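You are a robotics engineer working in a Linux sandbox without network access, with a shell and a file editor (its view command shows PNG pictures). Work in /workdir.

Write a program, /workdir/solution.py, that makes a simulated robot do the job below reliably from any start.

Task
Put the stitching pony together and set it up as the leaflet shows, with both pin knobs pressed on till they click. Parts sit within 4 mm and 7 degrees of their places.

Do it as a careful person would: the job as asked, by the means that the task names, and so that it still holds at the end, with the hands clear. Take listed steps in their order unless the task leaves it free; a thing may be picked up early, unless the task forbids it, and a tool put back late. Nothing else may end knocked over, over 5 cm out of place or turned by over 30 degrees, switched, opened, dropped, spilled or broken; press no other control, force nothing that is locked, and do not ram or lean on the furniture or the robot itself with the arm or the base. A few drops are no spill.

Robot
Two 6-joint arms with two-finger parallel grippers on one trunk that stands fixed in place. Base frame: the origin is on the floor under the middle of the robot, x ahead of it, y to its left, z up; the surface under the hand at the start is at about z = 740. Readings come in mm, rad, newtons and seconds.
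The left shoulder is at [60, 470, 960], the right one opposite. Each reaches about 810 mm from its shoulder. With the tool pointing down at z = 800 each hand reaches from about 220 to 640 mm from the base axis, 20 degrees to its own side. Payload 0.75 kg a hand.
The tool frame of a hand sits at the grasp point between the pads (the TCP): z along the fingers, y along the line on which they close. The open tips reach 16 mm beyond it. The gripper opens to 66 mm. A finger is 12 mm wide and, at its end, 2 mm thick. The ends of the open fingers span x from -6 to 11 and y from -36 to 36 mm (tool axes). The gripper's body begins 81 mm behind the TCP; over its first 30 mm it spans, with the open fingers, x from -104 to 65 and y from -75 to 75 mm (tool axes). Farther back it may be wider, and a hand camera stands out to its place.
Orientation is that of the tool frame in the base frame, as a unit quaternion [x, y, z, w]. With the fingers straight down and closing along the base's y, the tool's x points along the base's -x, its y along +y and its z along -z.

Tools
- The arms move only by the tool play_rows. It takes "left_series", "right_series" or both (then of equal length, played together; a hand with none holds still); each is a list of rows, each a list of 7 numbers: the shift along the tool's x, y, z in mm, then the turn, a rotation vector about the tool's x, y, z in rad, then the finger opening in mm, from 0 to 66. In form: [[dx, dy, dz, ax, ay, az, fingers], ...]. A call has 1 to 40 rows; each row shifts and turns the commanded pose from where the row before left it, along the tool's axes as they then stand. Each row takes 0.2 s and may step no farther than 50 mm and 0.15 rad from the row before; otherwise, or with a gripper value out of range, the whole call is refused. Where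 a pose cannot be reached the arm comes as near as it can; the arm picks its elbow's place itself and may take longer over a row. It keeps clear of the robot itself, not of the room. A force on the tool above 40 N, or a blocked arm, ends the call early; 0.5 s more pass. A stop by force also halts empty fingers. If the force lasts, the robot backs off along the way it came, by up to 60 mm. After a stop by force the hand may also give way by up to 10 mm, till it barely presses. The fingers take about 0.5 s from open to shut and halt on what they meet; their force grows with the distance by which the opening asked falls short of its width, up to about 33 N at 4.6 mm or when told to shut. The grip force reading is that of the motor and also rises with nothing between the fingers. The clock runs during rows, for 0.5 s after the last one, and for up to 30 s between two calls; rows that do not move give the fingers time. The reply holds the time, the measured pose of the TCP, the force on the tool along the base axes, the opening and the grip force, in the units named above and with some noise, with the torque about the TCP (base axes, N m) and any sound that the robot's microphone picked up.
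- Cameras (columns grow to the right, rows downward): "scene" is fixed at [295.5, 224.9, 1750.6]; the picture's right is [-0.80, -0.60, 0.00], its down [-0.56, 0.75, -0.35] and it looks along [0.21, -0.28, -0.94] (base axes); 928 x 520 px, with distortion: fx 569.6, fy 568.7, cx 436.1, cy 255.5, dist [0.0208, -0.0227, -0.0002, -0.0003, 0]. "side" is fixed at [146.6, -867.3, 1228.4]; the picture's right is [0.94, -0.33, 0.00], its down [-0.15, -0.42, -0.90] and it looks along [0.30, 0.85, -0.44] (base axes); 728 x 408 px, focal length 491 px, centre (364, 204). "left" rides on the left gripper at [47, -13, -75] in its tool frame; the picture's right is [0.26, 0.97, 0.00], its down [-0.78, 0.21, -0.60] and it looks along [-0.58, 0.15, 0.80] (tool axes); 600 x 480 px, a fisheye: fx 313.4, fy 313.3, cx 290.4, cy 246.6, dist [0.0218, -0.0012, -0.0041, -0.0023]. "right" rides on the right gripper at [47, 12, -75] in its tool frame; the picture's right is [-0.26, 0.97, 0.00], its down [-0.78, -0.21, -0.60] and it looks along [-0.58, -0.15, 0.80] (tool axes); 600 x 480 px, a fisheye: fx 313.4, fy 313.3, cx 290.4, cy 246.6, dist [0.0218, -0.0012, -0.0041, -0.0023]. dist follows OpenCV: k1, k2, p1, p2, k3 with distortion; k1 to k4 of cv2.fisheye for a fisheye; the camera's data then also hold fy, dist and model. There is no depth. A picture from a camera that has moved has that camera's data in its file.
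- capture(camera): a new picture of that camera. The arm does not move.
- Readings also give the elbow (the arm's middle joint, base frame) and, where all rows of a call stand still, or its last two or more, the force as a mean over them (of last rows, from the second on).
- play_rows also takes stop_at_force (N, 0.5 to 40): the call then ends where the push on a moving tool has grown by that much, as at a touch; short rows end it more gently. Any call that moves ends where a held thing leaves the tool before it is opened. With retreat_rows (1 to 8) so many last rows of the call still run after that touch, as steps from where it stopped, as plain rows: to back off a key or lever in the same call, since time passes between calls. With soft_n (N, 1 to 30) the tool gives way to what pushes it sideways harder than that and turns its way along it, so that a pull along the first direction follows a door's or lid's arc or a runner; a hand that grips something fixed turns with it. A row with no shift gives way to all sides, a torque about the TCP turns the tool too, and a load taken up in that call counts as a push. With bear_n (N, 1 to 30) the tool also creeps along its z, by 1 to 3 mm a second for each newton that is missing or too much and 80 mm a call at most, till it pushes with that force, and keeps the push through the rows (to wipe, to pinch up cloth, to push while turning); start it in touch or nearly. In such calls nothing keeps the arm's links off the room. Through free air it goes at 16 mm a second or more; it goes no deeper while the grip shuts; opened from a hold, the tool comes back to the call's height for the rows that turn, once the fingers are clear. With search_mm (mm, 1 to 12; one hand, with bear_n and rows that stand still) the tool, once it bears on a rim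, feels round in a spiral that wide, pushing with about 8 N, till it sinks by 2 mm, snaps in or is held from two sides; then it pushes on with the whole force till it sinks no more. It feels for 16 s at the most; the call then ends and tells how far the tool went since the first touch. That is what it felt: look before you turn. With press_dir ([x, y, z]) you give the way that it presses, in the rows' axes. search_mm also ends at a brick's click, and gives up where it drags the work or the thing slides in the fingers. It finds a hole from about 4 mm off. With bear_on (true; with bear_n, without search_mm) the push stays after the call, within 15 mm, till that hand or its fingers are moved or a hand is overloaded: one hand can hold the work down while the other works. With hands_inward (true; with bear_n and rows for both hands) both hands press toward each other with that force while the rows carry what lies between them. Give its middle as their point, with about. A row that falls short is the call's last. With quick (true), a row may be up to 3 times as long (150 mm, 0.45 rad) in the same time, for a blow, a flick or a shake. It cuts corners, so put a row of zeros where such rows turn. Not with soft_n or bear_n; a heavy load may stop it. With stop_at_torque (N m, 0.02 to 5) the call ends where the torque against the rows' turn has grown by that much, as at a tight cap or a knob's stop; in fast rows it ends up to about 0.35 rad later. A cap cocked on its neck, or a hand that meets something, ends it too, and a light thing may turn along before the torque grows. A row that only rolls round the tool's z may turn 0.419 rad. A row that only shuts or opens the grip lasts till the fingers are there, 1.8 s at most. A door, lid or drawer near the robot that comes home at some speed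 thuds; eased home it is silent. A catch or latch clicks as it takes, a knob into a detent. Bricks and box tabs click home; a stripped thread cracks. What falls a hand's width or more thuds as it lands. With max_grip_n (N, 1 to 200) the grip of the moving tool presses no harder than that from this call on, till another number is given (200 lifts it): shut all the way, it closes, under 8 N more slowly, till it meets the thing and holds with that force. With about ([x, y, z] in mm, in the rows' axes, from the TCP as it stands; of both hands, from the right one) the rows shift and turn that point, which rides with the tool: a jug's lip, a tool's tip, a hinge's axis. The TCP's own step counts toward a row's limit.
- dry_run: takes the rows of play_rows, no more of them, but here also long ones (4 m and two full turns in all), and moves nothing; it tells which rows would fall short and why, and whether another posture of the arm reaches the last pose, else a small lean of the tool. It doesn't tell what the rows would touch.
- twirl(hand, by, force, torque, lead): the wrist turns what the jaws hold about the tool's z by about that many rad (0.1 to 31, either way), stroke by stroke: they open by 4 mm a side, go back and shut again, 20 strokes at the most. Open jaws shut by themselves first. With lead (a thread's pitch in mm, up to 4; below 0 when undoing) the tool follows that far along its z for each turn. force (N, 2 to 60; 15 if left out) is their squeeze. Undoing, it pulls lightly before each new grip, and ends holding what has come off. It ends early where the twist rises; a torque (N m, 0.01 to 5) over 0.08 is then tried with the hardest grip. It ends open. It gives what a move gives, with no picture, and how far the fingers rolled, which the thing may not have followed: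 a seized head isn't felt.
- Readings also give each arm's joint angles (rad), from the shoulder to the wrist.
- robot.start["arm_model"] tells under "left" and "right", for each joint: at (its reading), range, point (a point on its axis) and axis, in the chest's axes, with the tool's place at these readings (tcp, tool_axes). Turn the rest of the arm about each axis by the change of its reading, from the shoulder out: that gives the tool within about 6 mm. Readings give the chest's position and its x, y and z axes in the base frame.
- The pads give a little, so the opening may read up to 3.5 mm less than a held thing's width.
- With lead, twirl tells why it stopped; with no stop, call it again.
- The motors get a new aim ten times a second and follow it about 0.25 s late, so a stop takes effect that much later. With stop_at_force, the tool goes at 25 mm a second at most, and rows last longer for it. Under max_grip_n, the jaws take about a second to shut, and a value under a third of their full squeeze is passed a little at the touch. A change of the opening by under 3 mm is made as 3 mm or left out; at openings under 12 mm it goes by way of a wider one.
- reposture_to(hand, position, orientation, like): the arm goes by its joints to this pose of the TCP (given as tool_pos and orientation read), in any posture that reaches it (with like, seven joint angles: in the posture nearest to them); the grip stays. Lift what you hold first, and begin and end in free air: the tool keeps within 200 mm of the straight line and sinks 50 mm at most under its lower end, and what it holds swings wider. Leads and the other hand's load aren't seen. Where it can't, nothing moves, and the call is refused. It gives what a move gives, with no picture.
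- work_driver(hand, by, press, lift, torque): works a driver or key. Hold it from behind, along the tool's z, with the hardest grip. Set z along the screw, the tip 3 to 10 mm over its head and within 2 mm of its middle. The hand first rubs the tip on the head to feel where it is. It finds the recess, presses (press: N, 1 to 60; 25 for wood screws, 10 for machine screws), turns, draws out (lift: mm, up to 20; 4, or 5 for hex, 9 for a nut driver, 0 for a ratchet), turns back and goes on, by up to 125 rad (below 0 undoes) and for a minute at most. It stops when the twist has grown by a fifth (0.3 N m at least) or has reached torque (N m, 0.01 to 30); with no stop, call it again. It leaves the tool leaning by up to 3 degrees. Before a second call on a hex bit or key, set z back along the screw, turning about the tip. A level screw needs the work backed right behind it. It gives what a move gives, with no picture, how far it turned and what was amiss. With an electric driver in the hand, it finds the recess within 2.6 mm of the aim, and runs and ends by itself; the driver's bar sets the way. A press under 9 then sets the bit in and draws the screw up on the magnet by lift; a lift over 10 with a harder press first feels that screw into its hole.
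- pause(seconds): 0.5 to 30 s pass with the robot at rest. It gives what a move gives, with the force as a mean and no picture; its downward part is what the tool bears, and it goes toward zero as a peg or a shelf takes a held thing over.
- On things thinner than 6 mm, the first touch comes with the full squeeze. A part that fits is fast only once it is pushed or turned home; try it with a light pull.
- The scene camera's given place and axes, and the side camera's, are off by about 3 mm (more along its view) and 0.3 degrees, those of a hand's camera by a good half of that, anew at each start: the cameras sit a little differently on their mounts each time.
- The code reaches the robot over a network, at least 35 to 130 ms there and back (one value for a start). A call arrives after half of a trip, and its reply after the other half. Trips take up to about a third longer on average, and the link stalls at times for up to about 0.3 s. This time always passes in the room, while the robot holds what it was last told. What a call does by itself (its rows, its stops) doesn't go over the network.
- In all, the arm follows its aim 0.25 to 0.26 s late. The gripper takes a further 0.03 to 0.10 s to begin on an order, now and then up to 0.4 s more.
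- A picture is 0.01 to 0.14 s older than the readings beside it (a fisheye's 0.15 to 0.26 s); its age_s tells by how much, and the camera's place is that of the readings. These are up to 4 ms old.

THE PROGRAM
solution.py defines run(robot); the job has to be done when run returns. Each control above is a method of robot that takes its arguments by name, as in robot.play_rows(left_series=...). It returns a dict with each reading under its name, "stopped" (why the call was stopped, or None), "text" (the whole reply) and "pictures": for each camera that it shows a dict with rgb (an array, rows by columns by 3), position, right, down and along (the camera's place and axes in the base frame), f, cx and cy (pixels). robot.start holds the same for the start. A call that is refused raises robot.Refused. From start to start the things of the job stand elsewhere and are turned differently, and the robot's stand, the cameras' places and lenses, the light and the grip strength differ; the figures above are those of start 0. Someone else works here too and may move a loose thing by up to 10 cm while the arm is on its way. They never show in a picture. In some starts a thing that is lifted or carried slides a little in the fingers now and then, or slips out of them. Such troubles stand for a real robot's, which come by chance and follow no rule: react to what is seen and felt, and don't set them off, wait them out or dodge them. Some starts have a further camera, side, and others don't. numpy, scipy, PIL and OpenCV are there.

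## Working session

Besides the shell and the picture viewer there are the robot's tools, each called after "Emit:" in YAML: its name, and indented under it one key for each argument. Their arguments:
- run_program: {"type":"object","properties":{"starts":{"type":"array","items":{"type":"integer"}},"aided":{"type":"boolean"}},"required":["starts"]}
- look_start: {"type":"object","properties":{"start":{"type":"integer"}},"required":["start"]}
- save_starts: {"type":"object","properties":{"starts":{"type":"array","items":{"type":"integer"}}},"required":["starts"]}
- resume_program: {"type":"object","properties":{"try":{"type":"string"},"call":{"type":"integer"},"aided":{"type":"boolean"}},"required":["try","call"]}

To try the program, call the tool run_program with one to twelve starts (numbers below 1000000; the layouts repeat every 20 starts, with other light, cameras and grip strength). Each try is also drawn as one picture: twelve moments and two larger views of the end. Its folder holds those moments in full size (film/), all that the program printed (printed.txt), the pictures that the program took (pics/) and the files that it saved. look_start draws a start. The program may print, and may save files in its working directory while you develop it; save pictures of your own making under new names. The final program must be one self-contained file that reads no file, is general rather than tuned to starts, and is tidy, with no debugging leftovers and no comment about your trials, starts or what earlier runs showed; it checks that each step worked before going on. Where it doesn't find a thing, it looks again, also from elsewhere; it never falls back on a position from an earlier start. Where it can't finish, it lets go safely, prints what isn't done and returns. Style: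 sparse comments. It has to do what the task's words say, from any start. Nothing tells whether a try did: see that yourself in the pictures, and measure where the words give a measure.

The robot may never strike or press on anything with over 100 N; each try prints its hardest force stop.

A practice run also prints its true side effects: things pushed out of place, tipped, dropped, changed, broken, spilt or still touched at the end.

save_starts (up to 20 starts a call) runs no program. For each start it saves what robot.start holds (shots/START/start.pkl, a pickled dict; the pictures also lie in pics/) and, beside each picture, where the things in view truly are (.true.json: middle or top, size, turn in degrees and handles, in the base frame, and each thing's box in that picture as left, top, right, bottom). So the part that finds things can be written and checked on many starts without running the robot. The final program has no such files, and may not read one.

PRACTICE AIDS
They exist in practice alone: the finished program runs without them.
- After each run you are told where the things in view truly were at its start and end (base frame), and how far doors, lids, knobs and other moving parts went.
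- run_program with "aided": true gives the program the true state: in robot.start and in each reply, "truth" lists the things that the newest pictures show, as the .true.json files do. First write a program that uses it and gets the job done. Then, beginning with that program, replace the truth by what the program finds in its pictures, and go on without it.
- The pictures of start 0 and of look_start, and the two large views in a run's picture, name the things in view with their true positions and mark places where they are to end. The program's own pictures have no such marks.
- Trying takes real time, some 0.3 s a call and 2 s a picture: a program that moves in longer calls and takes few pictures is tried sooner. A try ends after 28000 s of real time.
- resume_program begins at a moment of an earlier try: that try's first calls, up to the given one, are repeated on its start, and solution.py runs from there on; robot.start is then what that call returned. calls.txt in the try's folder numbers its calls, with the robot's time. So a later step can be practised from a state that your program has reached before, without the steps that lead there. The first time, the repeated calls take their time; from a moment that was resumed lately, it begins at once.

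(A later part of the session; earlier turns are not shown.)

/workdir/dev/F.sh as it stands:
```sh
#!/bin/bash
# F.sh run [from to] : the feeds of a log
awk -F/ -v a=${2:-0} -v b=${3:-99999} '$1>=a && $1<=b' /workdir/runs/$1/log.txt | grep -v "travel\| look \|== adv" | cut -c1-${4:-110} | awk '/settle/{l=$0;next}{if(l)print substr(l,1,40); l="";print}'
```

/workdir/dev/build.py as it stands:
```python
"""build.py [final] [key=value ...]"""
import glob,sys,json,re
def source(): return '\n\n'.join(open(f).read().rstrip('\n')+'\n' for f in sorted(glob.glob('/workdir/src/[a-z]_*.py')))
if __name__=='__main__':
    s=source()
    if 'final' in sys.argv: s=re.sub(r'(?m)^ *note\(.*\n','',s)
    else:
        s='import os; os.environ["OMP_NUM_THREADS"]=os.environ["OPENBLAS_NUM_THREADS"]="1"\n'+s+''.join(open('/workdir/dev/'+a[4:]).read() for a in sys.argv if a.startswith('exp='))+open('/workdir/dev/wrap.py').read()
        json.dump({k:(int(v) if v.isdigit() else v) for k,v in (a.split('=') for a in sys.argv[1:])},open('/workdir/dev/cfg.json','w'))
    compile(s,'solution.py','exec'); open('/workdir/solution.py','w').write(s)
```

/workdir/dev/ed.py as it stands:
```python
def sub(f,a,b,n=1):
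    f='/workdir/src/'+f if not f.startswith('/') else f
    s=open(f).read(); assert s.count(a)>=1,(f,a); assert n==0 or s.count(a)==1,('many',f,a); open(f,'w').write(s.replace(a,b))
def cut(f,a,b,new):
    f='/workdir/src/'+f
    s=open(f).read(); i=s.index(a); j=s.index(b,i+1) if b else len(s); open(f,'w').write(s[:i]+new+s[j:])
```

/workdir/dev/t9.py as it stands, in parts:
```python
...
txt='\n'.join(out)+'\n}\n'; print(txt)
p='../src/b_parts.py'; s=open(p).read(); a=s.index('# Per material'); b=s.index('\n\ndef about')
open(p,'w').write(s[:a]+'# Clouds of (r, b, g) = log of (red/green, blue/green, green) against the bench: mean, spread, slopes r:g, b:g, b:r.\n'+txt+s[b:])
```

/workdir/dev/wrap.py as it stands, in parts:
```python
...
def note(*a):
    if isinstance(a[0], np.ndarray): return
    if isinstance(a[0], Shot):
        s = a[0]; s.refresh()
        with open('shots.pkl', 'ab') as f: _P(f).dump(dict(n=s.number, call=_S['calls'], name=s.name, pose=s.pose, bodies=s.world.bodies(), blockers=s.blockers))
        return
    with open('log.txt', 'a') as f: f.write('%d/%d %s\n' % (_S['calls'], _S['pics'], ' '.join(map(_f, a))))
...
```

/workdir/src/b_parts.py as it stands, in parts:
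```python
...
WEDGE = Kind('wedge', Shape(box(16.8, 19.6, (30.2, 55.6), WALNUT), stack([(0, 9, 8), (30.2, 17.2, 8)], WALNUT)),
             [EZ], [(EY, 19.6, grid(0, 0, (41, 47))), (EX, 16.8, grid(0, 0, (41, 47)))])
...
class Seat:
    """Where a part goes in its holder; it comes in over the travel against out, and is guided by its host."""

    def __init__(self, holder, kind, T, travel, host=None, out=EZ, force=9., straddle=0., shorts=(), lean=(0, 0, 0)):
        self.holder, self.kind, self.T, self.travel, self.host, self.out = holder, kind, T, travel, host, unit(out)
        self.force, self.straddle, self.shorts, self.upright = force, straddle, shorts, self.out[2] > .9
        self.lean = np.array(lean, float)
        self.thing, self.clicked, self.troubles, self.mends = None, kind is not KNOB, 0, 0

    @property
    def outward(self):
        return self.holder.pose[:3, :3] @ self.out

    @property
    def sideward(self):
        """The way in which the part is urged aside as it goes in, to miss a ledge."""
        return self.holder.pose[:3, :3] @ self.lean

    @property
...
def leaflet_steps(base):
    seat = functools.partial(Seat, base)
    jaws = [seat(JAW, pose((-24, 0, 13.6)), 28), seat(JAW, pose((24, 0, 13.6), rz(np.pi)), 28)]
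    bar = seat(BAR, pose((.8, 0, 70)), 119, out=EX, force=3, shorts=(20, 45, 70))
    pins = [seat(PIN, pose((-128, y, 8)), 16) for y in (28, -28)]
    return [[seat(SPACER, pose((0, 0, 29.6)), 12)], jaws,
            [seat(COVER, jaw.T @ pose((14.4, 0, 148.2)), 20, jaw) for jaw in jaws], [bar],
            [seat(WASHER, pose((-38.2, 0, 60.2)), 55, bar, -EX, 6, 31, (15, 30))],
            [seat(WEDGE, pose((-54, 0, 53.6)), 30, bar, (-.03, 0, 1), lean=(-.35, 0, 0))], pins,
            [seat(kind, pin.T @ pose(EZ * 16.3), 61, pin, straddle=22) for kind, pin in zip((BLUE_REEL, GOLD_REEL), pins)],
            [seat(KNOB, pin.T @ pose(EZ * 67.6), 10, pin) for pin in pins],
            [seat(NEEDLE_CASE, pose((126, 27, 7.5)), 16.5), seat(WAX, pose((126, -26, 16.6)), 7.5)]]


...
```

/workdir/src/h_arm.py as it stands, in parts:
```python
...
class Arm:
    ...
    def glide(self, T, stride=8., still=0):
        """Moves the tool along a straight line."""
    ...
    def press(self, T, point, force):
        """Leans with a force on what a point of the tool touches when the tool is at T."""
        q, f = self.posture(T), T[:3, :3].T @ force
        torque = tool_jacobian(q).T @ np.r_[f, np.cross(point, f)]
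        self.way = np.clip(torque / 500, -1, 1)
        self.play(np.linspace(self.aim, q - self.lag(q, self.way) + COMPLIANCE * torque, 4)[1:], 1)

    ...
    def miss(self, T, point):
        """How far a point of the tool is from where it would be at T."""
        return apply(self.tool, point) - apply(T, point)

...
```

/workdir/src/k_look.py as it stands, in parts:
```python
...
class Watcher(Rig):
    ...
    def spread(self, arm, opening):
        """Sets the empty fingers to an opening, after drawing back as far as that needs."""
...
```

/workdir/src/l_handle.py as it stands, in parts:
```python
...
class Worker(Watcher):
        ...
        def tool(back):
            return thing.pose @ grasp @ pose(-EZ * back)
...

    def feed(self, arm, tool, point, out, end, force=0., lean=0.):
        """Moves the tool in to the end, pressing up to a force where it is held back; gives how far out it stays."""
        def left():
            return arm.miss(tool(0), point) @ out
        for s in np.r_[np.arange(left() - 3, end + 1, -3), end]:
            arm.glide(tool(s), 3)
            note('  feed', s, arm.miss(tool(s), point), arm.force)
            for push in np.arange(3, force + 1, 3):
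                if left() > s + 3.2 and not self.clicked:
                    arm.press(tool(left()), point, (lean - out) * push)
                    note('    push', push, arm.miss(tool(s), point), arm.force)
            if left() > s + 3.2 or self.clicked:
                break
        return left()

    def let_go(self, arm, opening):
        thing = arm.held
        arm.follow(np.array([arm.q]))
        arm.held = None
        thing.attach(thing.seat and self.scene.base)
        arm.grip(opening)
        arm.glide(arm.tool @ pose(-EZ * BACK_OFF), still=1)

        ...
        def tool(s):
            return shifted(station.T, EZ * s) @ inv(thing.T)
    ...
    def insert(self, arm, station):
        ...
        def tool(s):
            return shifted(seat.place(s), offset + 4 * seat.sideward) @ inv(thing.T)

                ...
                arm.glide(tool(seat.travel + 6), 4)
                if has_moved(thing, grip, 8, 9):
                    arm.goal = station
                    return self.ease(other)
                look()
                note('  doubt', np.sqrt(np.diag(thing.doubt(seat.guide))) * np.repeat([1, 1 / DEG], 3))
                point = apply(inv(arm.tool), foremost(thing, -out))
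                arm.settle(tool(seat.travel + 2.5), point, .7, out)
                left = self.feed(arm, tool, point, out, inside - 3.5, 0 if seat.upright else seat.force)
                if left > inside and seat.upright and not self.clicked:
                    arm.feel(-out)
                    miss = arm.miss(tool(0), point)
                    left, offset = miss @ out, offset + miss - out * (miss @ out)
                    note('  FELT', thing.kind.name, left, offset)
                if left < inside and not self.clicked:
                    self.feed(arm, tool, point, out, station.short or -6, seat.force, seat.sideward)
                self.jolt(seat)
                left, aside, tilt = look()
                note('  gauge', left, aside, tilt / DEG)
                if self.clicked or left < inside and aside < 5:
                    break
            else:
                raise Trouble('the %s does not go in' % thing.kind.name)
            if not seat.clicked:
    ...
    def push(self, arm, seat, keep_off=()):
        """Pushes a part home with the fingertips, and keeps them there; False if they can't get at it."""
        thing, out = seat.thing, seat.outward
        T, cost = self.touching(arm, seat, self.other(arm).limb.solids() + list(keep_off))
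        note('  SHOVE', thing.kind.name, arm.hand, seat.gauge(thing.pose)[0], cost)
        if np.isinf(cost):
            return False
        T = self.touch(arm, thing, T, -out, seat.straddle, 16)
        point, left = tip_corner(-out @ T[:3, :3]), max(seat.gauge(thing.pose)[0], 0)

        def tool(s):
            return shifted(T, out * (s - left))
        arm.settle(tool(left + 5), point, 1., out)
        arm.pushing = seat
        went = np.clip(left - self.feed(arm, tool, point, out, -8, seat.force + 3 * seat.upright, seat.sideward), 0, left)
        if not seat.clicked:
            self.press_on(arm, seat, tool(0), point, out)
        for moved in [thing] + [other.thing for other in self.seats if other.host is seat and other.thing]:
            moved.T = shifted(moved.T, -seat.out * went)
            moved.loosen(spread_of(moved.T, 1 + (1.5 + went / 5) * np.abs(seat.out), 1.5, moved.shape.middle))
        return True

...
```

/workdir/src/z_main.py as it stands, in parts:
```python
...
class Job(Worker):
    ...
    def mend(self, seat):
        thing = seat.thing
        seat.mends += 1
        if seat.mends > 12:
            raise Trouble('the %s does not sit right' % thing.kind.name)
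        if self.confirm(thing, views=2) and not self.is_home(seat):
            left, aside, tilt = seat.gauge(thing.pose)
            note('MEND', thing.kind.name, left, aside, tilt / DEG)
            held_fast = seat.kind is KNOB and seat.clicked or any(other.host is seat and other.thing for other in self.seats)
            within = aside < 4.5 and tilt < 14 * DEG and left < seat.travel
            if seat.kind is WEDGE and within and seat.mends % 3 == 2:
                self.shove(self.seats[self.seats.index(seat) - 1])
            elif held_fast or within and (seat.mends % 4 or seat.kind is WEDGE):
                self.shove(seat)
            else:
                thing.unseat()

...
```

View /workdir/v/a.png

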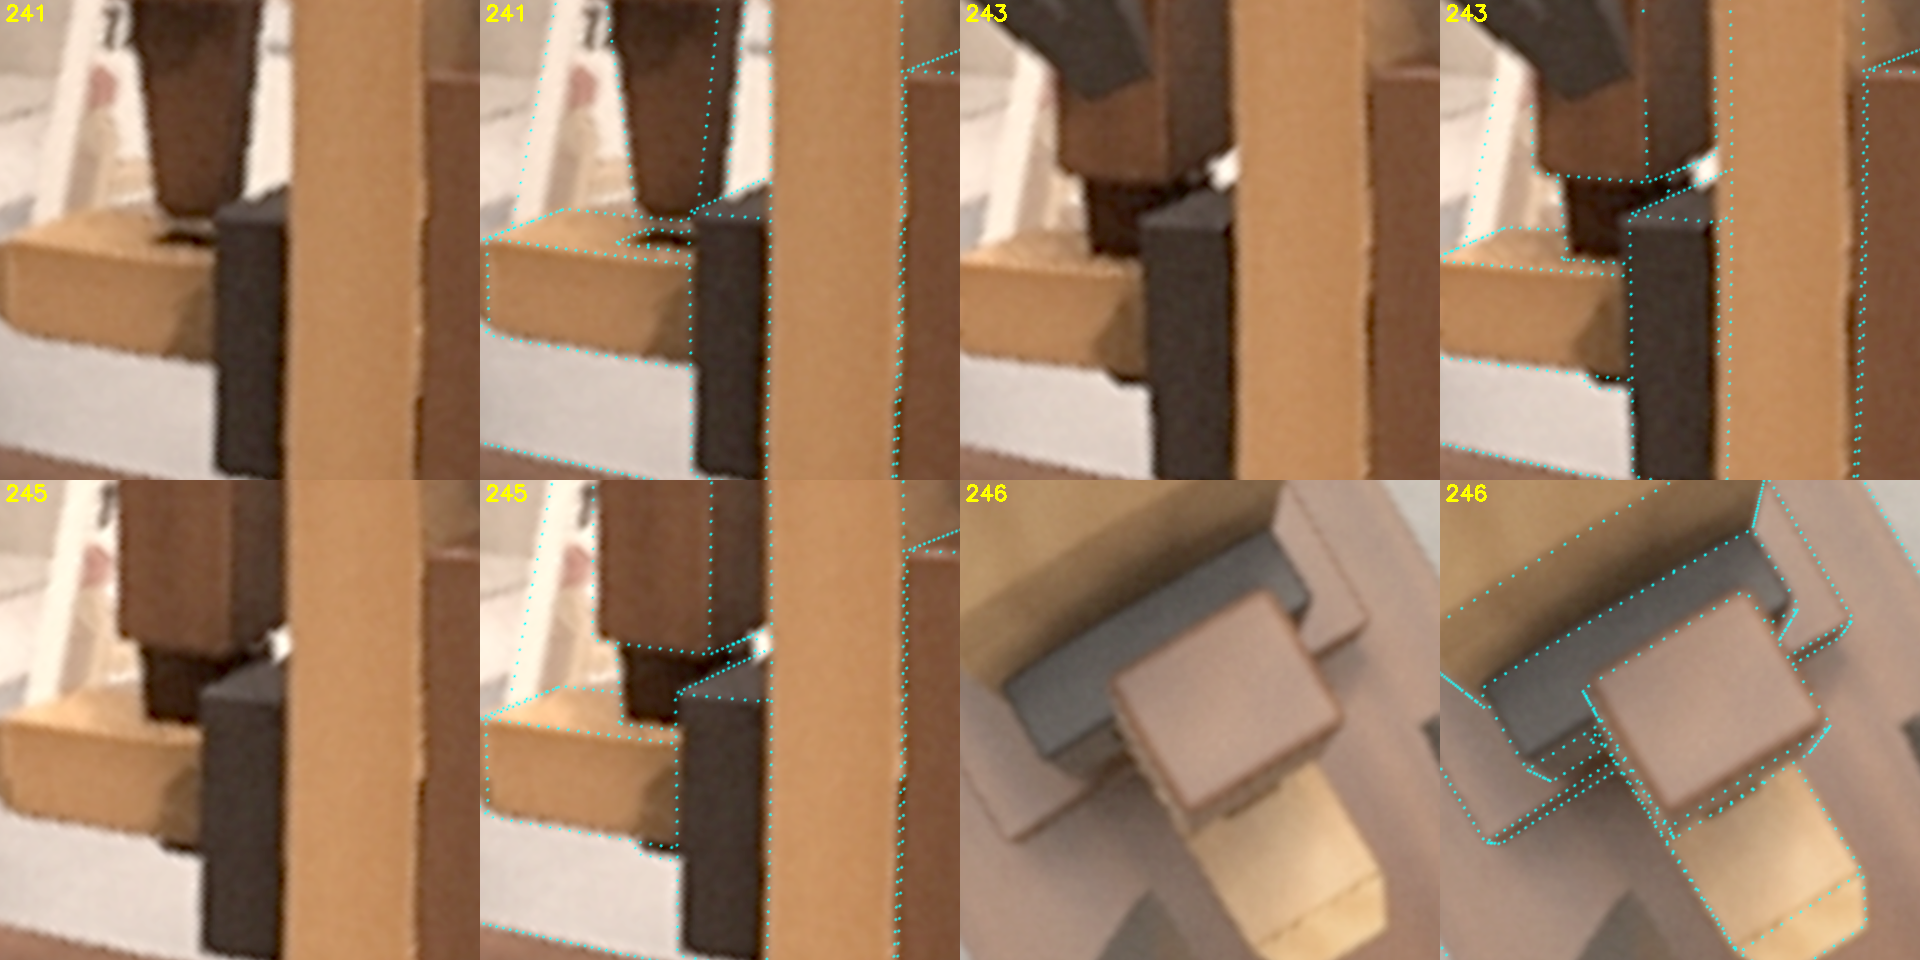

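```bash
cd /workdir/dev; ls ../runs/027_start4/snap*; cat > exp_w.py <<'E'

_ls = leaflet_steps
def leaflet_steps(base):
    s = _ls(base); s[5][0].force = 24; s[5][0].lean = np.zeros(3); return s
E
python3 build.py resume=/workdir/runs/027_start4/snap716.pkl calls=730 exp=exp_w.py
```

```text
../runs/027_start4/snap663.pkl
../runs/027_start4/snap716.pkl
```

Emit:
resume_program:
  try: "027_start4"
  call: 716

```text
start 4: the program ran to its end; ended at 1075 s after 59 calls; force stops 0; side effects: none; picture: runs/028_start4/film.png
truly, at the start (base frame, mm): stitching pony base middle [514.0, 79.0, 761.0], turned -90.0 degrees; spacer block middle [555.0, 367.0, 781.0], turned -112.0 degrees; pony jaw middle [364.0, 334.0, 754.0], turned 58.0 degrees; leather jaw cover middle [520.0, -235.0, 751.0], turned 39.0 degrees; pony jaw middle [608.0, 311.0, 831.0], turned -90.0 degrees; leather jaw cover middle [604.0, -114.0, 751.0], turned -84.0 degrees; draw bar middle [370.0, -80.0, 747.0], turned -79.0 degrees; leather washer middle [505.0, -138.0, 757.0], turned -150.0 degrees; wedge middle [302.0, 132.0, 768.0], turned 146.0 degrees; reel pin middle [362.0, 206.0, 785.0], turned -88.0 degrees; thread reel middle [667.0, -188.0, 764.0], turned -91.0 degrees; reel pin middle [364.0, 160.0, 785.0], turned -88.0 degrees; thread reel middle [597.0, -214.0, 764.0], turned 128.0 degrees; needle case middle [426.0, 185.0, 771.0], turned -162.0 degrees; beeswax block middle [724.0, -178.0, 752.0], turned 130.0 degrees; pin knob middle [300.0, -31.0, 749.0], turned -28.0 degrees
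truly, at the end (base frame, mm): stitching pony base middle [514.0, 79.0, 761.0], turned -90.0 degrees; spacer block middle [514.0, 79.0, 811.0], turned -90.0 degrees; pony jaw middle [515.0, 97.0, 838.0], turned 90.0 degrees; leather jaw cover middle [514.0, 68.0, 913.0], turned -90.0 degrees; pony jaw middle [514.0, 61.0, 838.0], turned -90.0 degrees; leather jaw cover middle [514.0, 88.0, 913.0], turned -90.0 degrees; draw bar middle [514.0, 78.0, 817.0], turned -91.0 degrees; leather washer middle [515.0, 118.0, 817.0], turned 90.0 degrees; wedge middle [514.0, 132.0, 822.0], turned -90.0 degrees; reel pin middle [362.0, 206.0, 785.0], turned -88.0 degrees; thread reel middle [667.0, -188.0, 764.0], turned -91.0 degrees; reel pin middle [364.0, 160.0, 785.0], turned -88.0 degrees; thread reel middle [597.0, -214.0, 764.0], turned 128.0 degrees; needle case middle [426.0, 185.0, 771.0], turned -162.0 degrees; beeswax block middle [724.0, -178.0, 752.0], turned 130.0 degrees; pin knob middle [300.0, -31.0, 749.0], turned -28.0 degrees
```

```bash
cd /workdir; bash dev/F.sh 028_start4 686 1010 150 | cut -c1-150
```

```text
723/250 MEND wedge 12.45 0.82 2.86
724/250   SHOVE wedge left 12.45 0.18
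728/251   settle 2 [-0.3 0.1 -1.6] 0.52 
729/251   feed 12.75 [-0.4 0.7 0.4] [0.2 0.8 1.8]
730/251   feed 9.75 [0.4 -0.1 2.6] [-0.8 1.8 3.8]
731/251   feed 6.75 [2.1 -0.3 5.1] [1.2 -0.2 5.2]
732/251     push 3 [2.3 0.9 3.9] [3.8 -2.0 8.1]
733/251     push 6 [2.0 2.7 3.4] [3.1 -1.3 10.2]
734/251     push 9 [0.7 4.0 2.9] [-4.8 4.8 9.7]
735/251   feed 3.75 [3.6 1.4 6.3] [-0.2 1.9 8.7]
736/251     push 3 [2.9 2.3 5.6] [1.8 0.4 6.8]
737/251     push 6 [1.6 3.3 5.7] [-4.3 3.7 7.1]
738/251     push 9 [1.7 3.3 5.5] [-0.5 1.7 9.6]
739/251     push 12 [1.7 3.9 4.4] [2.9 -1.3 12.5]
740/251     push 15 [0.7 4.9 0.7] [1.2 0.5 12.7]
741/251   feed 0.75 [2.6 2.5 4.3] [-3.2 3.2 7.9]
742/251     push 3 [2.8 2.0 4.2] [3.5 -1.6 8.4]
743/251     push 6 [2.5 3.1 3.3] [0.8 -0.1 8.8]
744/251     push 9 [1.3 3.8 3.1] [-4.0 3.3 8.5]
745/251     push 12 [1.7 3.7 2.6] [1.3 -0.1 11.5]
746/251   feed -2.25 [4.0 1.0 5.2] [1.9 -0.2 9.1]
747/251     push 3 [1.9 2.7 5.1] [-1.1 0.8 6.1]
748/251     push 6 [1.0 3.3 4.7] [-0.4 0.8 8.6]
749/251     push 9 [0.8 4.1 3.6] [-4.0 3.1 9.2]
750/251     push 12 [0.5 5.0 1.8] [-2.9 3.2 11.8]
751/251   feed -5.25 [3.1 1.6 5.6] [-0.5 0.7 8.2]
752/251     push 3 [0.9 3.4 4.9] [-4.8 4.4 4.7]
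753/251     push 6 [1.1 3.5 4.6] [-3.5 2.3 6.6]
754/251     push 9 [0.9 3.8 4.3] [-3.5 2.8 10.3]
755/251     push 12 [1.4 3.7 4.0] [0.2 0.7 14.0]
756/251     push 15 [1.4 3.9 3.9] [-0.3 1.8 15.3]
757/251     push 18 [1.5 4.2 3.7] [-1.3 2.0 17.7]
758/251     push 21 [1.5 4.6 3.3] [-1.6 2.3 17.8]
759/251     push 24 [1.4 4.9 3.1] [-4.5 3.2 20.0]
760/251     push 27 [2.1 5.2 2.7] [0.7 2.1 26.5]
761/251   feed -8.00 [4.1 2.6 7.2] [1.3 1.8 12.8]
762/251     push 3 [2.9 3.5 6.9] [0.7 0.9 8.3]
763/251     push 6 [2.5 4.1 6.8] [-2.2 2.5 7.5]
764/251     push 9 [1.5 4.3 6.8] [-2.0 1.3 9.6]
765/251     push 12 [1.5 4.5 6.6] [-3.0 1.1 11.3]
766/251     push 15 [1.7 4.5 6.4] [-1.9 2.3 15.3]
767/251     push 18 [1.7 4.7 6.3] [-1.6 1.6 18.2]
768/251     push 21 [1.5 5.0 5.9] [-3.6 2.5 17.1]
769/251     push 24 [1.2 5.2 5.8] [-5.1 4.0 19.8]
770/251     push 27 [1.7 5.2 5.6] [1.3 0.8 26.0]
773/252   SHOVED wedge [0.2 0.9 1.5]
775/252 PRINT Not done: reel pin, reel pin, blue reel, gold reel, knob, knob, needle case, beeswax
775/252 == end cpu 3.28 t 1075.40
```

```bash
cd /workdir/dev; cat > /tmp/e2.py <<'E'
from ed import *
sub('b_parts.py',', lean=(0, 0, 0)):','):')
sub('b_parts.py','''        self.lean = np.array(lean, float)
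''','')
cut('b_parts.py','''    @property
    def sideward''','''    @property
    def guide''','')
sub('b_parts.py','(-.03, 0, 1), lean=(-.35, 0, 0))','(-.05, 0, 1), 27)')
sub('l_handle.py',', force=0., lean=0.):',', force=0.):')
sub('l_handle.py','offset + 4 * seat.sideward','offset')
sub('l_handle.py','seat.force, seat.sideward)','seat.force)')
sub('l_handle.py','''        went = np.clip(left - self.feed(arm, tool, point, out, -8, seat.force + 3 * seat.upright, seat.sideward), 0, left)''',
'''        went = np.clip(left - self.feed(arm, tool, point, out, -8, min(seat.force + 6 * seat.mends * seat.upright, 30)), 0, left)''')
cut('l_handle.py','''        for s in np.r_[np.arange(left() - 3''','''    def let_go''','''        push = 3
        for s in np.r_[np.arange(left() - 3, end + 1, -3), end]:
            if left() > s:
                arm.glide(tool(s), 3)
                note('  feed', s, arm.miss(tool(s), point), arm.force)
            while left() > s + 3.2 and push <= force and not self.clicked:
                arm.press(tool(left()), point, -out * push)
                note('    push', push, arm.miss(tool(s), point), arm.force)
                push += 3 * (left() > s + 3.2)
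            if left() > s + 3.2 or self.clicked:
                break
        return left()

''')
sub('z_main.py','seat.kind is WEDGE and within and seat.mends % 3 == 2','seat.kind is WEDGE and within and seat.mends % 3 == 0')
E
PYTHONPATH=. python3 /tmp/e2.py; python3 build.py calls=2200
```

```text
(no output)
```

Emit:
run_program:
  starts: [24,25,26,27,31,32,33,34]

```text
start 24: the program ran to its end; ended at 2119 s after 1480 calls; force stops 0; side effects: none; picture: runs/029_start24/film.png
truly, at the start (base frame, mm): stitching pony base middle [514.0, 79.0, 761.0], turned -90.0 degrees; spacer block middle [555.0, 367.0, 781.0], turned -112.0 degrees; pony jaw middle [364.0, 334.0, 754.0], turned 58.0 degrees; leather jaw cover middle [520.0, -235.0, 751.0], turned 39.0 degrees; pony jaw middle [608.0, 311.0, 831.0], turned -90.0 degrees; leather jaw cover middle [604.0, -114.0, 751.0], turned -84.0 degrees; draw bar middle [370.0, -80.0, 747.0], turned -79.0 degrees; leather washer middle [505.0, -138.0, 757.0], turned -150.0 degrees; wedge middle [302.0, 132.0, 768.0], turned 146.0 degrees; reel pin middle [362.0, 206.0, 785.0], turned -88.0 degrees; thread reel middle [667.0, -188.0, 764.0], turned -91.0 degrees; reel pin middle [364.0, 160.0, 785.0], turned -88.0 degrees; thread reel middle [597.0, -214.0, 764.0], turned 128.0 degrees; needle case middle [426.0, 185.0, 771.0], turned -162.0 degrees; beeswax block middle [724.0, -178.0, 752.0], turned 130.0 degrees; pin knob middle [300.0, -31.0, 749.0], turned -28.0 degrees
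truly, at the end (base frame, mm): stitching pony base middle [515.0, 79.0, 761.0], turned -90.0 degrees; spacer block middle [515.0, 79.0, 811.0], turned -90.0 degrees; pony jaw middle [515.0, 97.0, 838.0], turned 90.0 degrees; leather jaw cover middle [515.0, 69.0, 913.0], turned 90.0 degrees; pony jaw middle [514.0, 61.0, 838.0], turned -90.0 degrees; leather jaw cover middle [515.0, 88.0, 913.0], turned -90.0 degrees; draw bar middle [515.0, 78.0, 817.0], turned -91.0 degrees; leather washer middle [515.0, 117.0, 817.0], turned -90.0 degrees; wedge middle [515.0, 132.0, 823.0], turned -90.0 degrees; thread reel middle [487.0, 206.0, 788.0], turned -125.0 degrees; thread reel middle [544.0, 206.0, 788.0], turned -74.0 degrees; needle case middle [541.0, -47.0, 780.0], turned -163.0 degrees; beeswax block middle [488.0, -47.0, 769.0], turned 90.0 degrees; pin knob middle [487.0, 207.0, 825.0], turned 151.0 degrees; pin knob middle [543.0, 207.0, 825.0], turned -144.0 degrees; green mailer left front ear middle [351.0, -489.0, 741.0], turned to -0.0 degrees (shut 90.0, open 0.0)
truly, parts that move: green mailer left front ear turns from 90 (shut) to 0 (open) degrees: -0 at the start, -0 to -0 on the way, -0 at the end

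start 25: the program ran to its end; ended at 2179 s after 1399 calls; force stops 0; side effects: maul core tipped; maul core was pushed out of place; picture: runs/029_start25/film.png
truly, at the start (base frame, mm): stitching pony base middle [485.0, 5.0, 761.0], turned -90.0 degrees; spacer block middle [599.0, 155.0, 781.0], turned 169.0 degrees; pony jaw middle [624.0, 310.0, 754.0], turned -128.0 degrees; leather jaw cover middle [649.0, -361.0, 751.0], turned 24.0 degrees; pony jaw middle [417.0, 322.0, 749.0], turned -2.0 degrees; leather jaw cover middle [370.0, -228.0, 751.0], turned 70.0 degrees; draw bar middle [282.0, -111.0, 747.0], turned 96.0 degrees; leather washer middle [389.0, -45.0, 757.0], turned 166.0 degrees; wedge middle [270.0, 241.0, 768.0], turned -23.0 degrees; reel pin middle [320.0, 164.0, 785.0], turned -82.0 degrees; thread reel middle [486.0, -263.0, 764.0], turned 33.0 degrees; reel pin middle [326.0, 119.0, 785.0], turned -82.0 degrees; thread reel middle [622.0, -83.0, 764.0], turned -170.0 degrees; needle case middle [499.0, 197.0, 771.0], turned 90.0 degrees; beeswax block middle [549.0, -271.0, 752.0], turned -171.0 degrees; pin knob middle [601.0, 44.0, 749.0], turned 40.0 degrees
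truly, at the end (base frame, mm): stitching pony base middle [485.0, 5.0, 761.0], turned -90.0 degrees; spacer block middle [485.0, 5.0, 811.0], turned 90.0 degrees; pony jaw middle [485.0, -12.0, 838.0], turned -90.0 degrees; leather jaw cover middle [485.0, -4.0, 913.0], turned 90.0 degrees; pony jaw middle [485.0, 23.0, 838.0], turned 90.0 degrees; leather jaw cover middle [485.0, 15.0, 913.0], turned 90.0 degrees; draw bar middle [485.0, 4.0, 817.0], turned -90.0 degrees; leather washer middle [485.0, 44.0, 817.0], turned 91.0 degrees; wedge middle [485.0, 59.0, 822.0], turned 91.0 degrees; thread reel middle [457.0, 133.0, 788.0], turned 110.0 degrees; thread reel middle [513.0, 133.0, 788.0], turned -147.0 degrees; needle case middle [512.0, -120.0, 780.0], turned -21.0 degrees; beeswax block middle [458.0, -121.0, 769.0], turned 90.0 degrees; pin knob middle [514.0, 134.0, 825.0], turned 19.0 degrees; pin knob middle [458.0, 133.0, 825.0], turned -150.0 degrees; green mailer left front ear middle [301.0, -539.0, 741.0], turned to -0.0 degrees (shut 90.0, open 0.0)
truly, parts that move: green mailer left front ear turns from 90 (shut) to 0 (open) degrees: -0 at the start, -0 to -0 on the way, -0 at the end

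start 26: the program ran to its end; ended at 2014 s after 1467 calls; force stops 0; side effects: none; picture: runs/029_start26/film.png
truly, at the start (base frame, mm): stitching pony base middle [535.0, 155.0, 761.0], turned -90.0 degrees; spacer block middle [643.0, 286.0, 781.0], turned -45.0 degrees; pony jaw middle [475.0, 441.0, 766.0], turned 85.0 degrees; leather jaw cover middle [583.0, -228.0, 751.0], turned 20.0 degrees; pony jaw middle [307.0, 349.0, 754.0], turned 98.0 degrees; leather jaw cover middle [628.0, -32.0, 751.0], turned -140.0 degrees; draw bar middle [324.0, -67.0, 747.0], turned 75.0 degrees; leather washer middle [659.0, 114.0, 757.0], turned -125.0 degrees; wedge middle [363.0, 449.0, 768.0], turned -44.0 degrees; reel pin middle [380.0, 312.0, 785.0], turned -90.0 degrees; thread reel middle [649.0, -208.0, 764.0], turned 157.0 degrees; reel pin middle [380.0, 266.0, 785.0], turned -90.0 degrees; thread reel middle [662.0, 196.0, 764.0], turned -106.0 degrees; needle case middle [423.0, 221.0, 771.0], turned -145.0 degrees; beeswax block middle [471.0, -39.0, 752.0], turned 114.0 degrees; pin knob middle [419.0, -115.0, 749.0], turned 165.0 degrees
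truly, at the end (base frame, mm): stitching pony base middle [534.0, 154.0, 761.0], turned -90.0 degrees; spacer block middle [534.0, 154.0, 811.0], turned -90.0 degrees; pony jaw middle [534.0, 172.0, 838.0], turned 90.0 degrees; leather jaw cover middle [534.0, 164.0, 913.0], turned 90.0 degrees; pony jaw middle [534.0, 136.0, 838.0], turned -90.0 degrees; leather jaw cover middle [534.0, 145.0, 913.0], turned 90.0 degrees; draw bar middle [534.0, 153.0, 817.0], turned -89.0 degrees; leather washer middle [534.0, 192.0, 817.0], turned -90.0 degrees; wedge middle [533.0, 208.0, 823.0], turned 91.0 degrees; reel pin middle [563.0, 282.0, 787.0], turned -55.0 degrees; thread reel middle [507.0, 282.0, 788.0], turned -142.0 degrees; reel pin middle [507.0, 282.0, 787.0], turned 122.0 degrees; thread reel middle [562.0, 282.0, 788.0], turned -112.0 degrees; needle case middle [560.0, 28.0, 780.0], turned -39.0 degrees; beeswax block middle [508.0, 28.0, 769.0], turned 90.0 degrees; pin knob middle [563.0, 282.0, 825.0], turned 143.0 degrees
truly, parts that move: green mailer front wall turns from 90 (shut) to 0 (open) degrees: 0 at the start, 0 to 0 on the way, 0 at the end

start 27: the program ran to its end; ended at 1733 s after 1237 calls; force stops 0; side effects: none; picture: runs/029_start27/film.png
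truly, at the start (base frame, mm): stitching pony base middle [485.0, -95.0, 761.0], turned -90.0 degrees; spacer block middle [631.0, 185.0, 781.0], turned -38.0 degrees; pony jaw middle [624.0, -44.0, 771.0], turned 176.0 degrees; leather jaw cover middle [347.0, -297.0, 751.0], turned 48.0 degrees; pony jaw middle [517.0, 223.0, 754.0], turned 124.0 degrees; leather jaw cover middle [317.0, -419.0, 751.0], turned -40.0 degrees; draw bar middle [267.0, -258.0, 747.0], turned 99.0 degrees; leather washer middle [365.0, 54.0, 757.0], turned 117.0 degrees; wedge middle [357.0, -97.0, 768.0], turned -85.0 degrees; reel pin middle [294.0, 66.0, 785.0], turned -92.0 degrees; thread reel middle [612.0, -443.0, 764.0], turned -175.0 degrees; reel pin middle [292.0, 20.0, 785.0], turned -92.0 degrees; thread reel middle [477.0, -385.0, 764.0], turned 174.0 degrees; needle case middle [294.0, 164.0, 771.0], turned -128.0 degrees; beeswax block middle [354.0, -167.0, 752.0], turned 102.0 degrees; pin knob middle [608.0, -88.0, 749.0], turned -133.0 degrees
truly, at the end (base frame, mm): stitching pony base middle [486.0, -96.0, 761.0], turned -90.0 degrees; spacer block middle [485.0, -96.0, 811.0], turned -90.0 degrees; pony jaw middle [485.0, -114.0, 838.0], turned -90.0 degrees; leather jaw cover middle [485.0, -105.0, 913.0], turned -90.0 degrees; pony jaw middle [486.0, -78.0, 838.0], turned 90.0 degrees; leather jaw cover middle [486.0, -86.0, 913.0], turned -90.0 degrees; draw bar middle [485.0, -97.0, 817.0], turned -91.0 degrees; leather washer middle [487.0, -57.0, 817.0], turned -90.0 degrees; wedge middle [487.0, -42.0, 823.0], turned -90.0 degrees; reel pin middle [457.0, 33.0, 787.0], turned -79.0 degrees; thread reel middle [456.0, 33.0, 788.0], turned -81.0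 degrees; reel pin middle [526.0, -2.0, 770.0], turned 17.0 degrees; thread reel middle [602.0, 99.0, 758.0], turned 88.0 degrees; needle case middle [294.0, 164.0, 771.0], turned -128.0 degrees; beeswax block middle [354.0, -167.0, 752.0], turned 102.0 degrees; pin knob middle [362.0, 0.0, 749.0], turned -90.0 degrees

start 31: the program ran to its end; ended at 1930 s after 1489 calls; force stops 0; side effects: none; picture: runs/029_start31/film.png
truly, at the start (base frame, mm): stitching pony base middle [476.0, 23.0, 761.0], turned -85.0 degrees; spacer block middle [328.0, 271.0, 781.0], turned -88.0 degrees; pony jaw middle [581.0, 419.0, 753.0], turned -50.0 degrees; leather jaw cover middle [599.0, -56.0, 751.0], turned -100.0 degrees; pony jaw middle [360.0, 314.0, 749.0], turned 6.0 degrees; leather jaw cover middle [435.0, -197.0, 751.0], turned -35.0 degrees; draw bar middle [345.0, -210.0, 747.0], turned -105.0 degrees; leather washer middle [420.0, -262.0, 757.0], turned -93.0 degrees; wedge middle [279.0, 252.0, 768.0], turned 97.0 degrees; reel pin middle [335.0, 157.0, 785.0], turned -99.0 degrees; thread reel middle [702.0, -263.0, 764.0], turned 121.0 degrees; reel pin middle [327.0, 112.0, 785.0], turned -99.0 degrees; thread reel middle [575.0, -202.0, 764.0], turned -148.0 degrees; needle case middle [306.0, -64.0, 771.0], turned 89.0 degrees; beeswax block middle [601.0, 91.0, 752.0], turned -23.0 degrees; pin knob middle [475.0, -254.0, 749.0], turned -100.0 degrees
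truly, at the end (base frame, mm): stitching pony base middle [476.0, 23.0, 761.0], turned -85.0 degrees; spacer block middle [476.0, 23.0, 811.0], turned -85.0 degrees; pony jaw middle [475.0, 40.0, 838.0], turned 95.0 degrees; leather jaw cover middle [476.0, 32.0, 913.0], turned -85.0 degrees; pony jaw middle [478.0, 5.0, 838.0], turned -85.0 degrees; leather jaw cover middle [478.0, 12.0, 913.0], turned 95.0 degrees; draw bar middle [477.0, 21.0, 817.0], turned -87.0 degrees; leather washer middle [475.0, 61.0, 817.0], turned -85.0 degrees; wedge middle [474.0, 76.0, 822.0], turned 95.0 degrees; thread reel middle [438.0, 149.0, 788.0], turned 145.0 degrees; thread reel middle [494.0, 152.0, 788.0], turned -39.0 degrees; needle case middle [513.0, -100.0, 780.0], turned -73.0 degrees; beeswax block middle [461.0, -105.0, 769.0], turned 95.0 degrees; pin knob middle [439.0, 148.0, 825.0], turned -10.0 degrees; pin knob middle [494.0, 153.0, 825.0], turned 73.0 degrees; green mailer left front ear middle [301.0, -539.0, 741.0], turned to -0.0 degrees (shut 90.0, open 0.0)
truly, parts that move: green mailer left front ear turns from 90 (shut) to 0 (open) degrees: -0 at the start, -0 to -0 on the way, -0 at the end

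start 32: the program ran to its end; ended at 1689 s after 1360 calls; force stops 0; side effects: none; picture: runs/029_start32/film.png
truly, at the start (base frame, mm): stitching pony base middle [469.0, -9.0, 761.0], turned -85.0 degrees; spacer block middle [260.0, 315.0, 755.0], turned 10.0 degrees; pony jaw middle [604.0, 254.0, 824.0], turned -27.0 degrees; leather jaw cover middle [674.0, -283.0, 751.0], turned 151.0 degrees; pony jaw middle [619.0, 113.0, 824.0], turned -2.0 degrees; leather jaw cover middle [575.0, 6.0, 751.0], turned -174.0 degrees; draw bar middle [289.0, -156.0, 747.0], turned -83.0 degrees; leather washer middle [381.0, -263.0, 757.0], turned -134.0 degrees; wedge middle [286.0, 38.0, 768.0], turned -70.0 degrees; reel pin middle [356.0, 155.0, 785.0], turned -93.0 degrees; thread reel middle [527.0, -403.0, 764.0], turned 27.0 degrees; reel pin middle [354.0, 109.0, 785.0], turned -93.0 degrees; thread reel middle [604.0, -112.0, 764.0], turned 177.0 degrees; needle case middle [429.0, -211.0, 771.0], turned 122.0 degrees; beeswax block middle [531.0, -211.0, 752.0], turned -7.0 degrees; pin knob middle [262.0, -36.0, 749.0], turned -109.0 degrees
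truly, at the end (base frame, mm): stitching pony base middle [470.0, -9.0, 761.0], turned -85.0 degrees; spacer block middle [471.0, -9.0, 811.0], turned 95.0 degrees; pony jaw middle [472.0, -27.0, 838.0], turned -85.0 degrees; leather jaw cover middle [471.0, -19.0, 913.0], turned -85.0 degrees; pony jaw middle [469.0, 9.0, 838.0], turned 95.0 degrees; leather jaw cover middle [470.0, 1.0, 913.0], turned -85.0 degrees; draw bar middle [470.0, -11.0, 817.0], turned -85.0 degrees; leather washer middle [468.0, 29.0, 817.0], turned -85.0 degrees; wedge middle [466.0, 44.0, 822.0], turned -84.0 degrees; thread reel middle [431.0, 116.0, 788.0], turned 168.0 degrees; thread reel middle [487.0, 121.0, 788.0], turned -64.0 degrees; needle case middle [509.0, -132.0, 780.0], turned -91.0 degrees; beeswax block middle [456.0, -138.0, 769.0], turned -85.0 degrees; pin knob middle [431.0, 115.0, 825.0], turned -114.0 degrees; pin knob middle [487.0, 121.0, 825.0], turned -9.0 degrees; green mailer left front ear middle [301.0, -539.0, 741.0], turned to -0.0 degrees (shut 90.0, open 0.0)
truly, parts that move: green mailer left front ear turns from 90 (shut) to 0 (open) degrees: -0 at the start, -0 to -0 on the way, -0 at the end

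start 33: the program ran to its end; ended at 2080 s after 1514 calls; force stops 0; side effects: none; picture: runs/029_start33/film.png
truly, at the start (base frame, mm): stitching pony base middle [485.0, 205.0, 761.0], turned -90.0 degrees; spacer block middle [336.0, 433.0, 781.0], turned -141.0 degrees; pony jaw middle [354.0, 531.0, 754.0], turned 36.0 degrees; leather jaw cover middle [609.0, 98.0, 751.0], turned -86.0 degrees; pony jaw middle [680.0, 149.0, 800.0], turned 169.0 degrees; leather jaw cover middle [605.0, -128.0, 751.0], turned 39.0 degrees; draw bar middle [336.0, -31.0, 747.0], turned 44.0 degrees; leather washer middle [594.0, -42.0, 757.0], turned 121.0 degrees; wedge middle [386.0, 304.0, 768.0], turned -81.0 degrees; reel pin middle [308.0, 329.0, 785.0], turned -92.0 degrees; thread reel middle [482.0, -102.0, 764.0], turned -77.0 degrees; reel pin middle [307.0, 283.0, 785.0], turned -92.0 degrees; thread reel middle [592.0, 296.0, 764.0], turned 83.0 degrees; needle case middle [570.0, 151.0, 771.0], turned -10.0 degrees; beeswax block middle [481.0, -39.0, 752.0], turned -60.0 degrees; pin knob middle [550.0, -174.0, 749.0], turned 43.0 degrees
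truly, at the end (base frame, mm): stitching pony base middle [485.0, 205.0, 761.0], turned -90.0 degrees; spacer block middle [485.0, 205.0, 811.0], turned -90.0 degrees; pony jaw middle [485.0, 187.0, 838.0], turned -90.0 degrees; leather jaw cover middle [486.0, 214.0, 913.0], turned 90.0 degrees; pony jaw middle [486.0, 223.0, 838.0], turned 90.0 degrees; leather jaw cover middle [485.0, 194.0, 913.0], turned -90.0 degrees; draw bar middle [486.0, 204.0, 817.0], turned -91.0 degrees; leather washer middle [486.0, 243.0, 817.0], turned 90.0 degrees; wedge middle [487.0, 258.0, 822.0], turned 90.0 degrees; thread reel middle [458.0, 333.0, 788.0], turned 19.0 degrees; thread reel middle [513.0, 333.0, 788.0], turned 105.0 degrees; needle case middle [513.0, 79.0, 780.0], turned -41.0 degrees; beeswax block middle [460.0, 79.0, 769.0], turned -90.0 degrees; pin knob middle [458.0, 333.0, 825.0], turned 147.0 degrees; pin knob middle [513.0, 333.0, 825.0], turned 29.0 degrees; green mailer right front ear middle [301.0, -561.0, 741.0], turned to -0.0 degrees (shut 90.0, open 0.0)
truly, parts that move: green mailer right front ear turns from 90 (shut) to 0 (open) degrees: -0 at the start, -0 to -0 on the way, -0 at the end

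start 34: the program ran to its end; ended at 1836 s after 1444 calls; force stops 0; side effects: none; picture: runs/029_start34/film.png
truly, at the start (base frame, mm): stitching pony base middle [534.0, 66.0, 761.0], turned -91.0 degrees; spacer block middle [390.0, 369.0, 762.0], turned -96.0 degrees; pony jaw middle [447.0, 392.0, 774.0], turned 15.0 degrees; leather jaw cover middle [414.0, -138.0, 751.0], turned 32.0 degrees; pony jaw middle [343.0, 282.0, 754.0], turned 105.0 degrees; leather jaw cover middle [299.0, -151.0, 751.0], turned -154.0 degrees; draw bar middle [353.0, -151.0, 747.0], turned -92.0 degrees; leather washer middle [681.0, -142.0, 757.0], turned 106.0 degrees; wedge middle [500.0, -211.0, 768.0], turned 77.0 degrees; reel pin middle [388.0, 184.0, 785.0], turned -76.0 degrees; thread reel middle [622.0, -298.0, 764.0], turned -172.0 degrees; reel pin middle [399.0, 139.0, 785.0], turned -76.0 degrees; thread reel middle [559.0, -153.0, 764.0], turned -54.0 degrees; needle case middle [317.0, 70.0, 771.0], turned -4.0 degrees; beeswax block middle [424.0, -66.0, 752.0], turned -59.0 degrees; pin knob middle [632.0, 79.0, 749.0], turned -128.0 degrees
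truly, at the end (base frame, mm): stitching pony base middle [534.0, 66.0, 761.0], turned -91.0 degrees; spacer block middle [534.0, 66.0, 811.0], turned 89.0 degrees; pony jaw middle [535.0, 83.0, 838.0], turned 89.0 degrees; leather jaw cover middle [534.0, 55.0, 913.0], turned 89.0 degrees; pony jaw middle [534.0, 48.0, 838.0], turned -91.0 degrees; leather jaw cover middle [534.0, 75.0, 913.0], turned 89.0 degrees; draw bar middle [534.0, 65.0, 817.0], turned -90.0 degrees; leather washer middle [535.0, 104.0, 817.0], turned 90.0 degrees; wedge middle [534.0, 119.0, 823.0], turned -89.0 degrees; thread reel middle [508.0, 194.0, 788.0], turned 71.0 degrees; thread reel middle [563.0, 193.0, 788.0], turned -132.0 degrees; needle case middle [560.0, -61.0, 780.0], turned -57.0 degrees; beeswax block middle [507.0, -61.0, 769.0], turned -91.0 degrees; pin knob middle [508.0, 194.0, 825.0], turned -102.0 degrees; pin knob middle [564.0, 194.0, 825.0], turned 63.0 degrees; green mailer left front ear middle [351.0, -489.0, 741.0], turned to -0.0 degrees (shut 90.0, open 0.0)
truly, parts that move: green mailer left front ear turns from 90 (shut) to 0 (open) degrees: -0 at the start, -0 to -0 on the way, -0 at the end
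```

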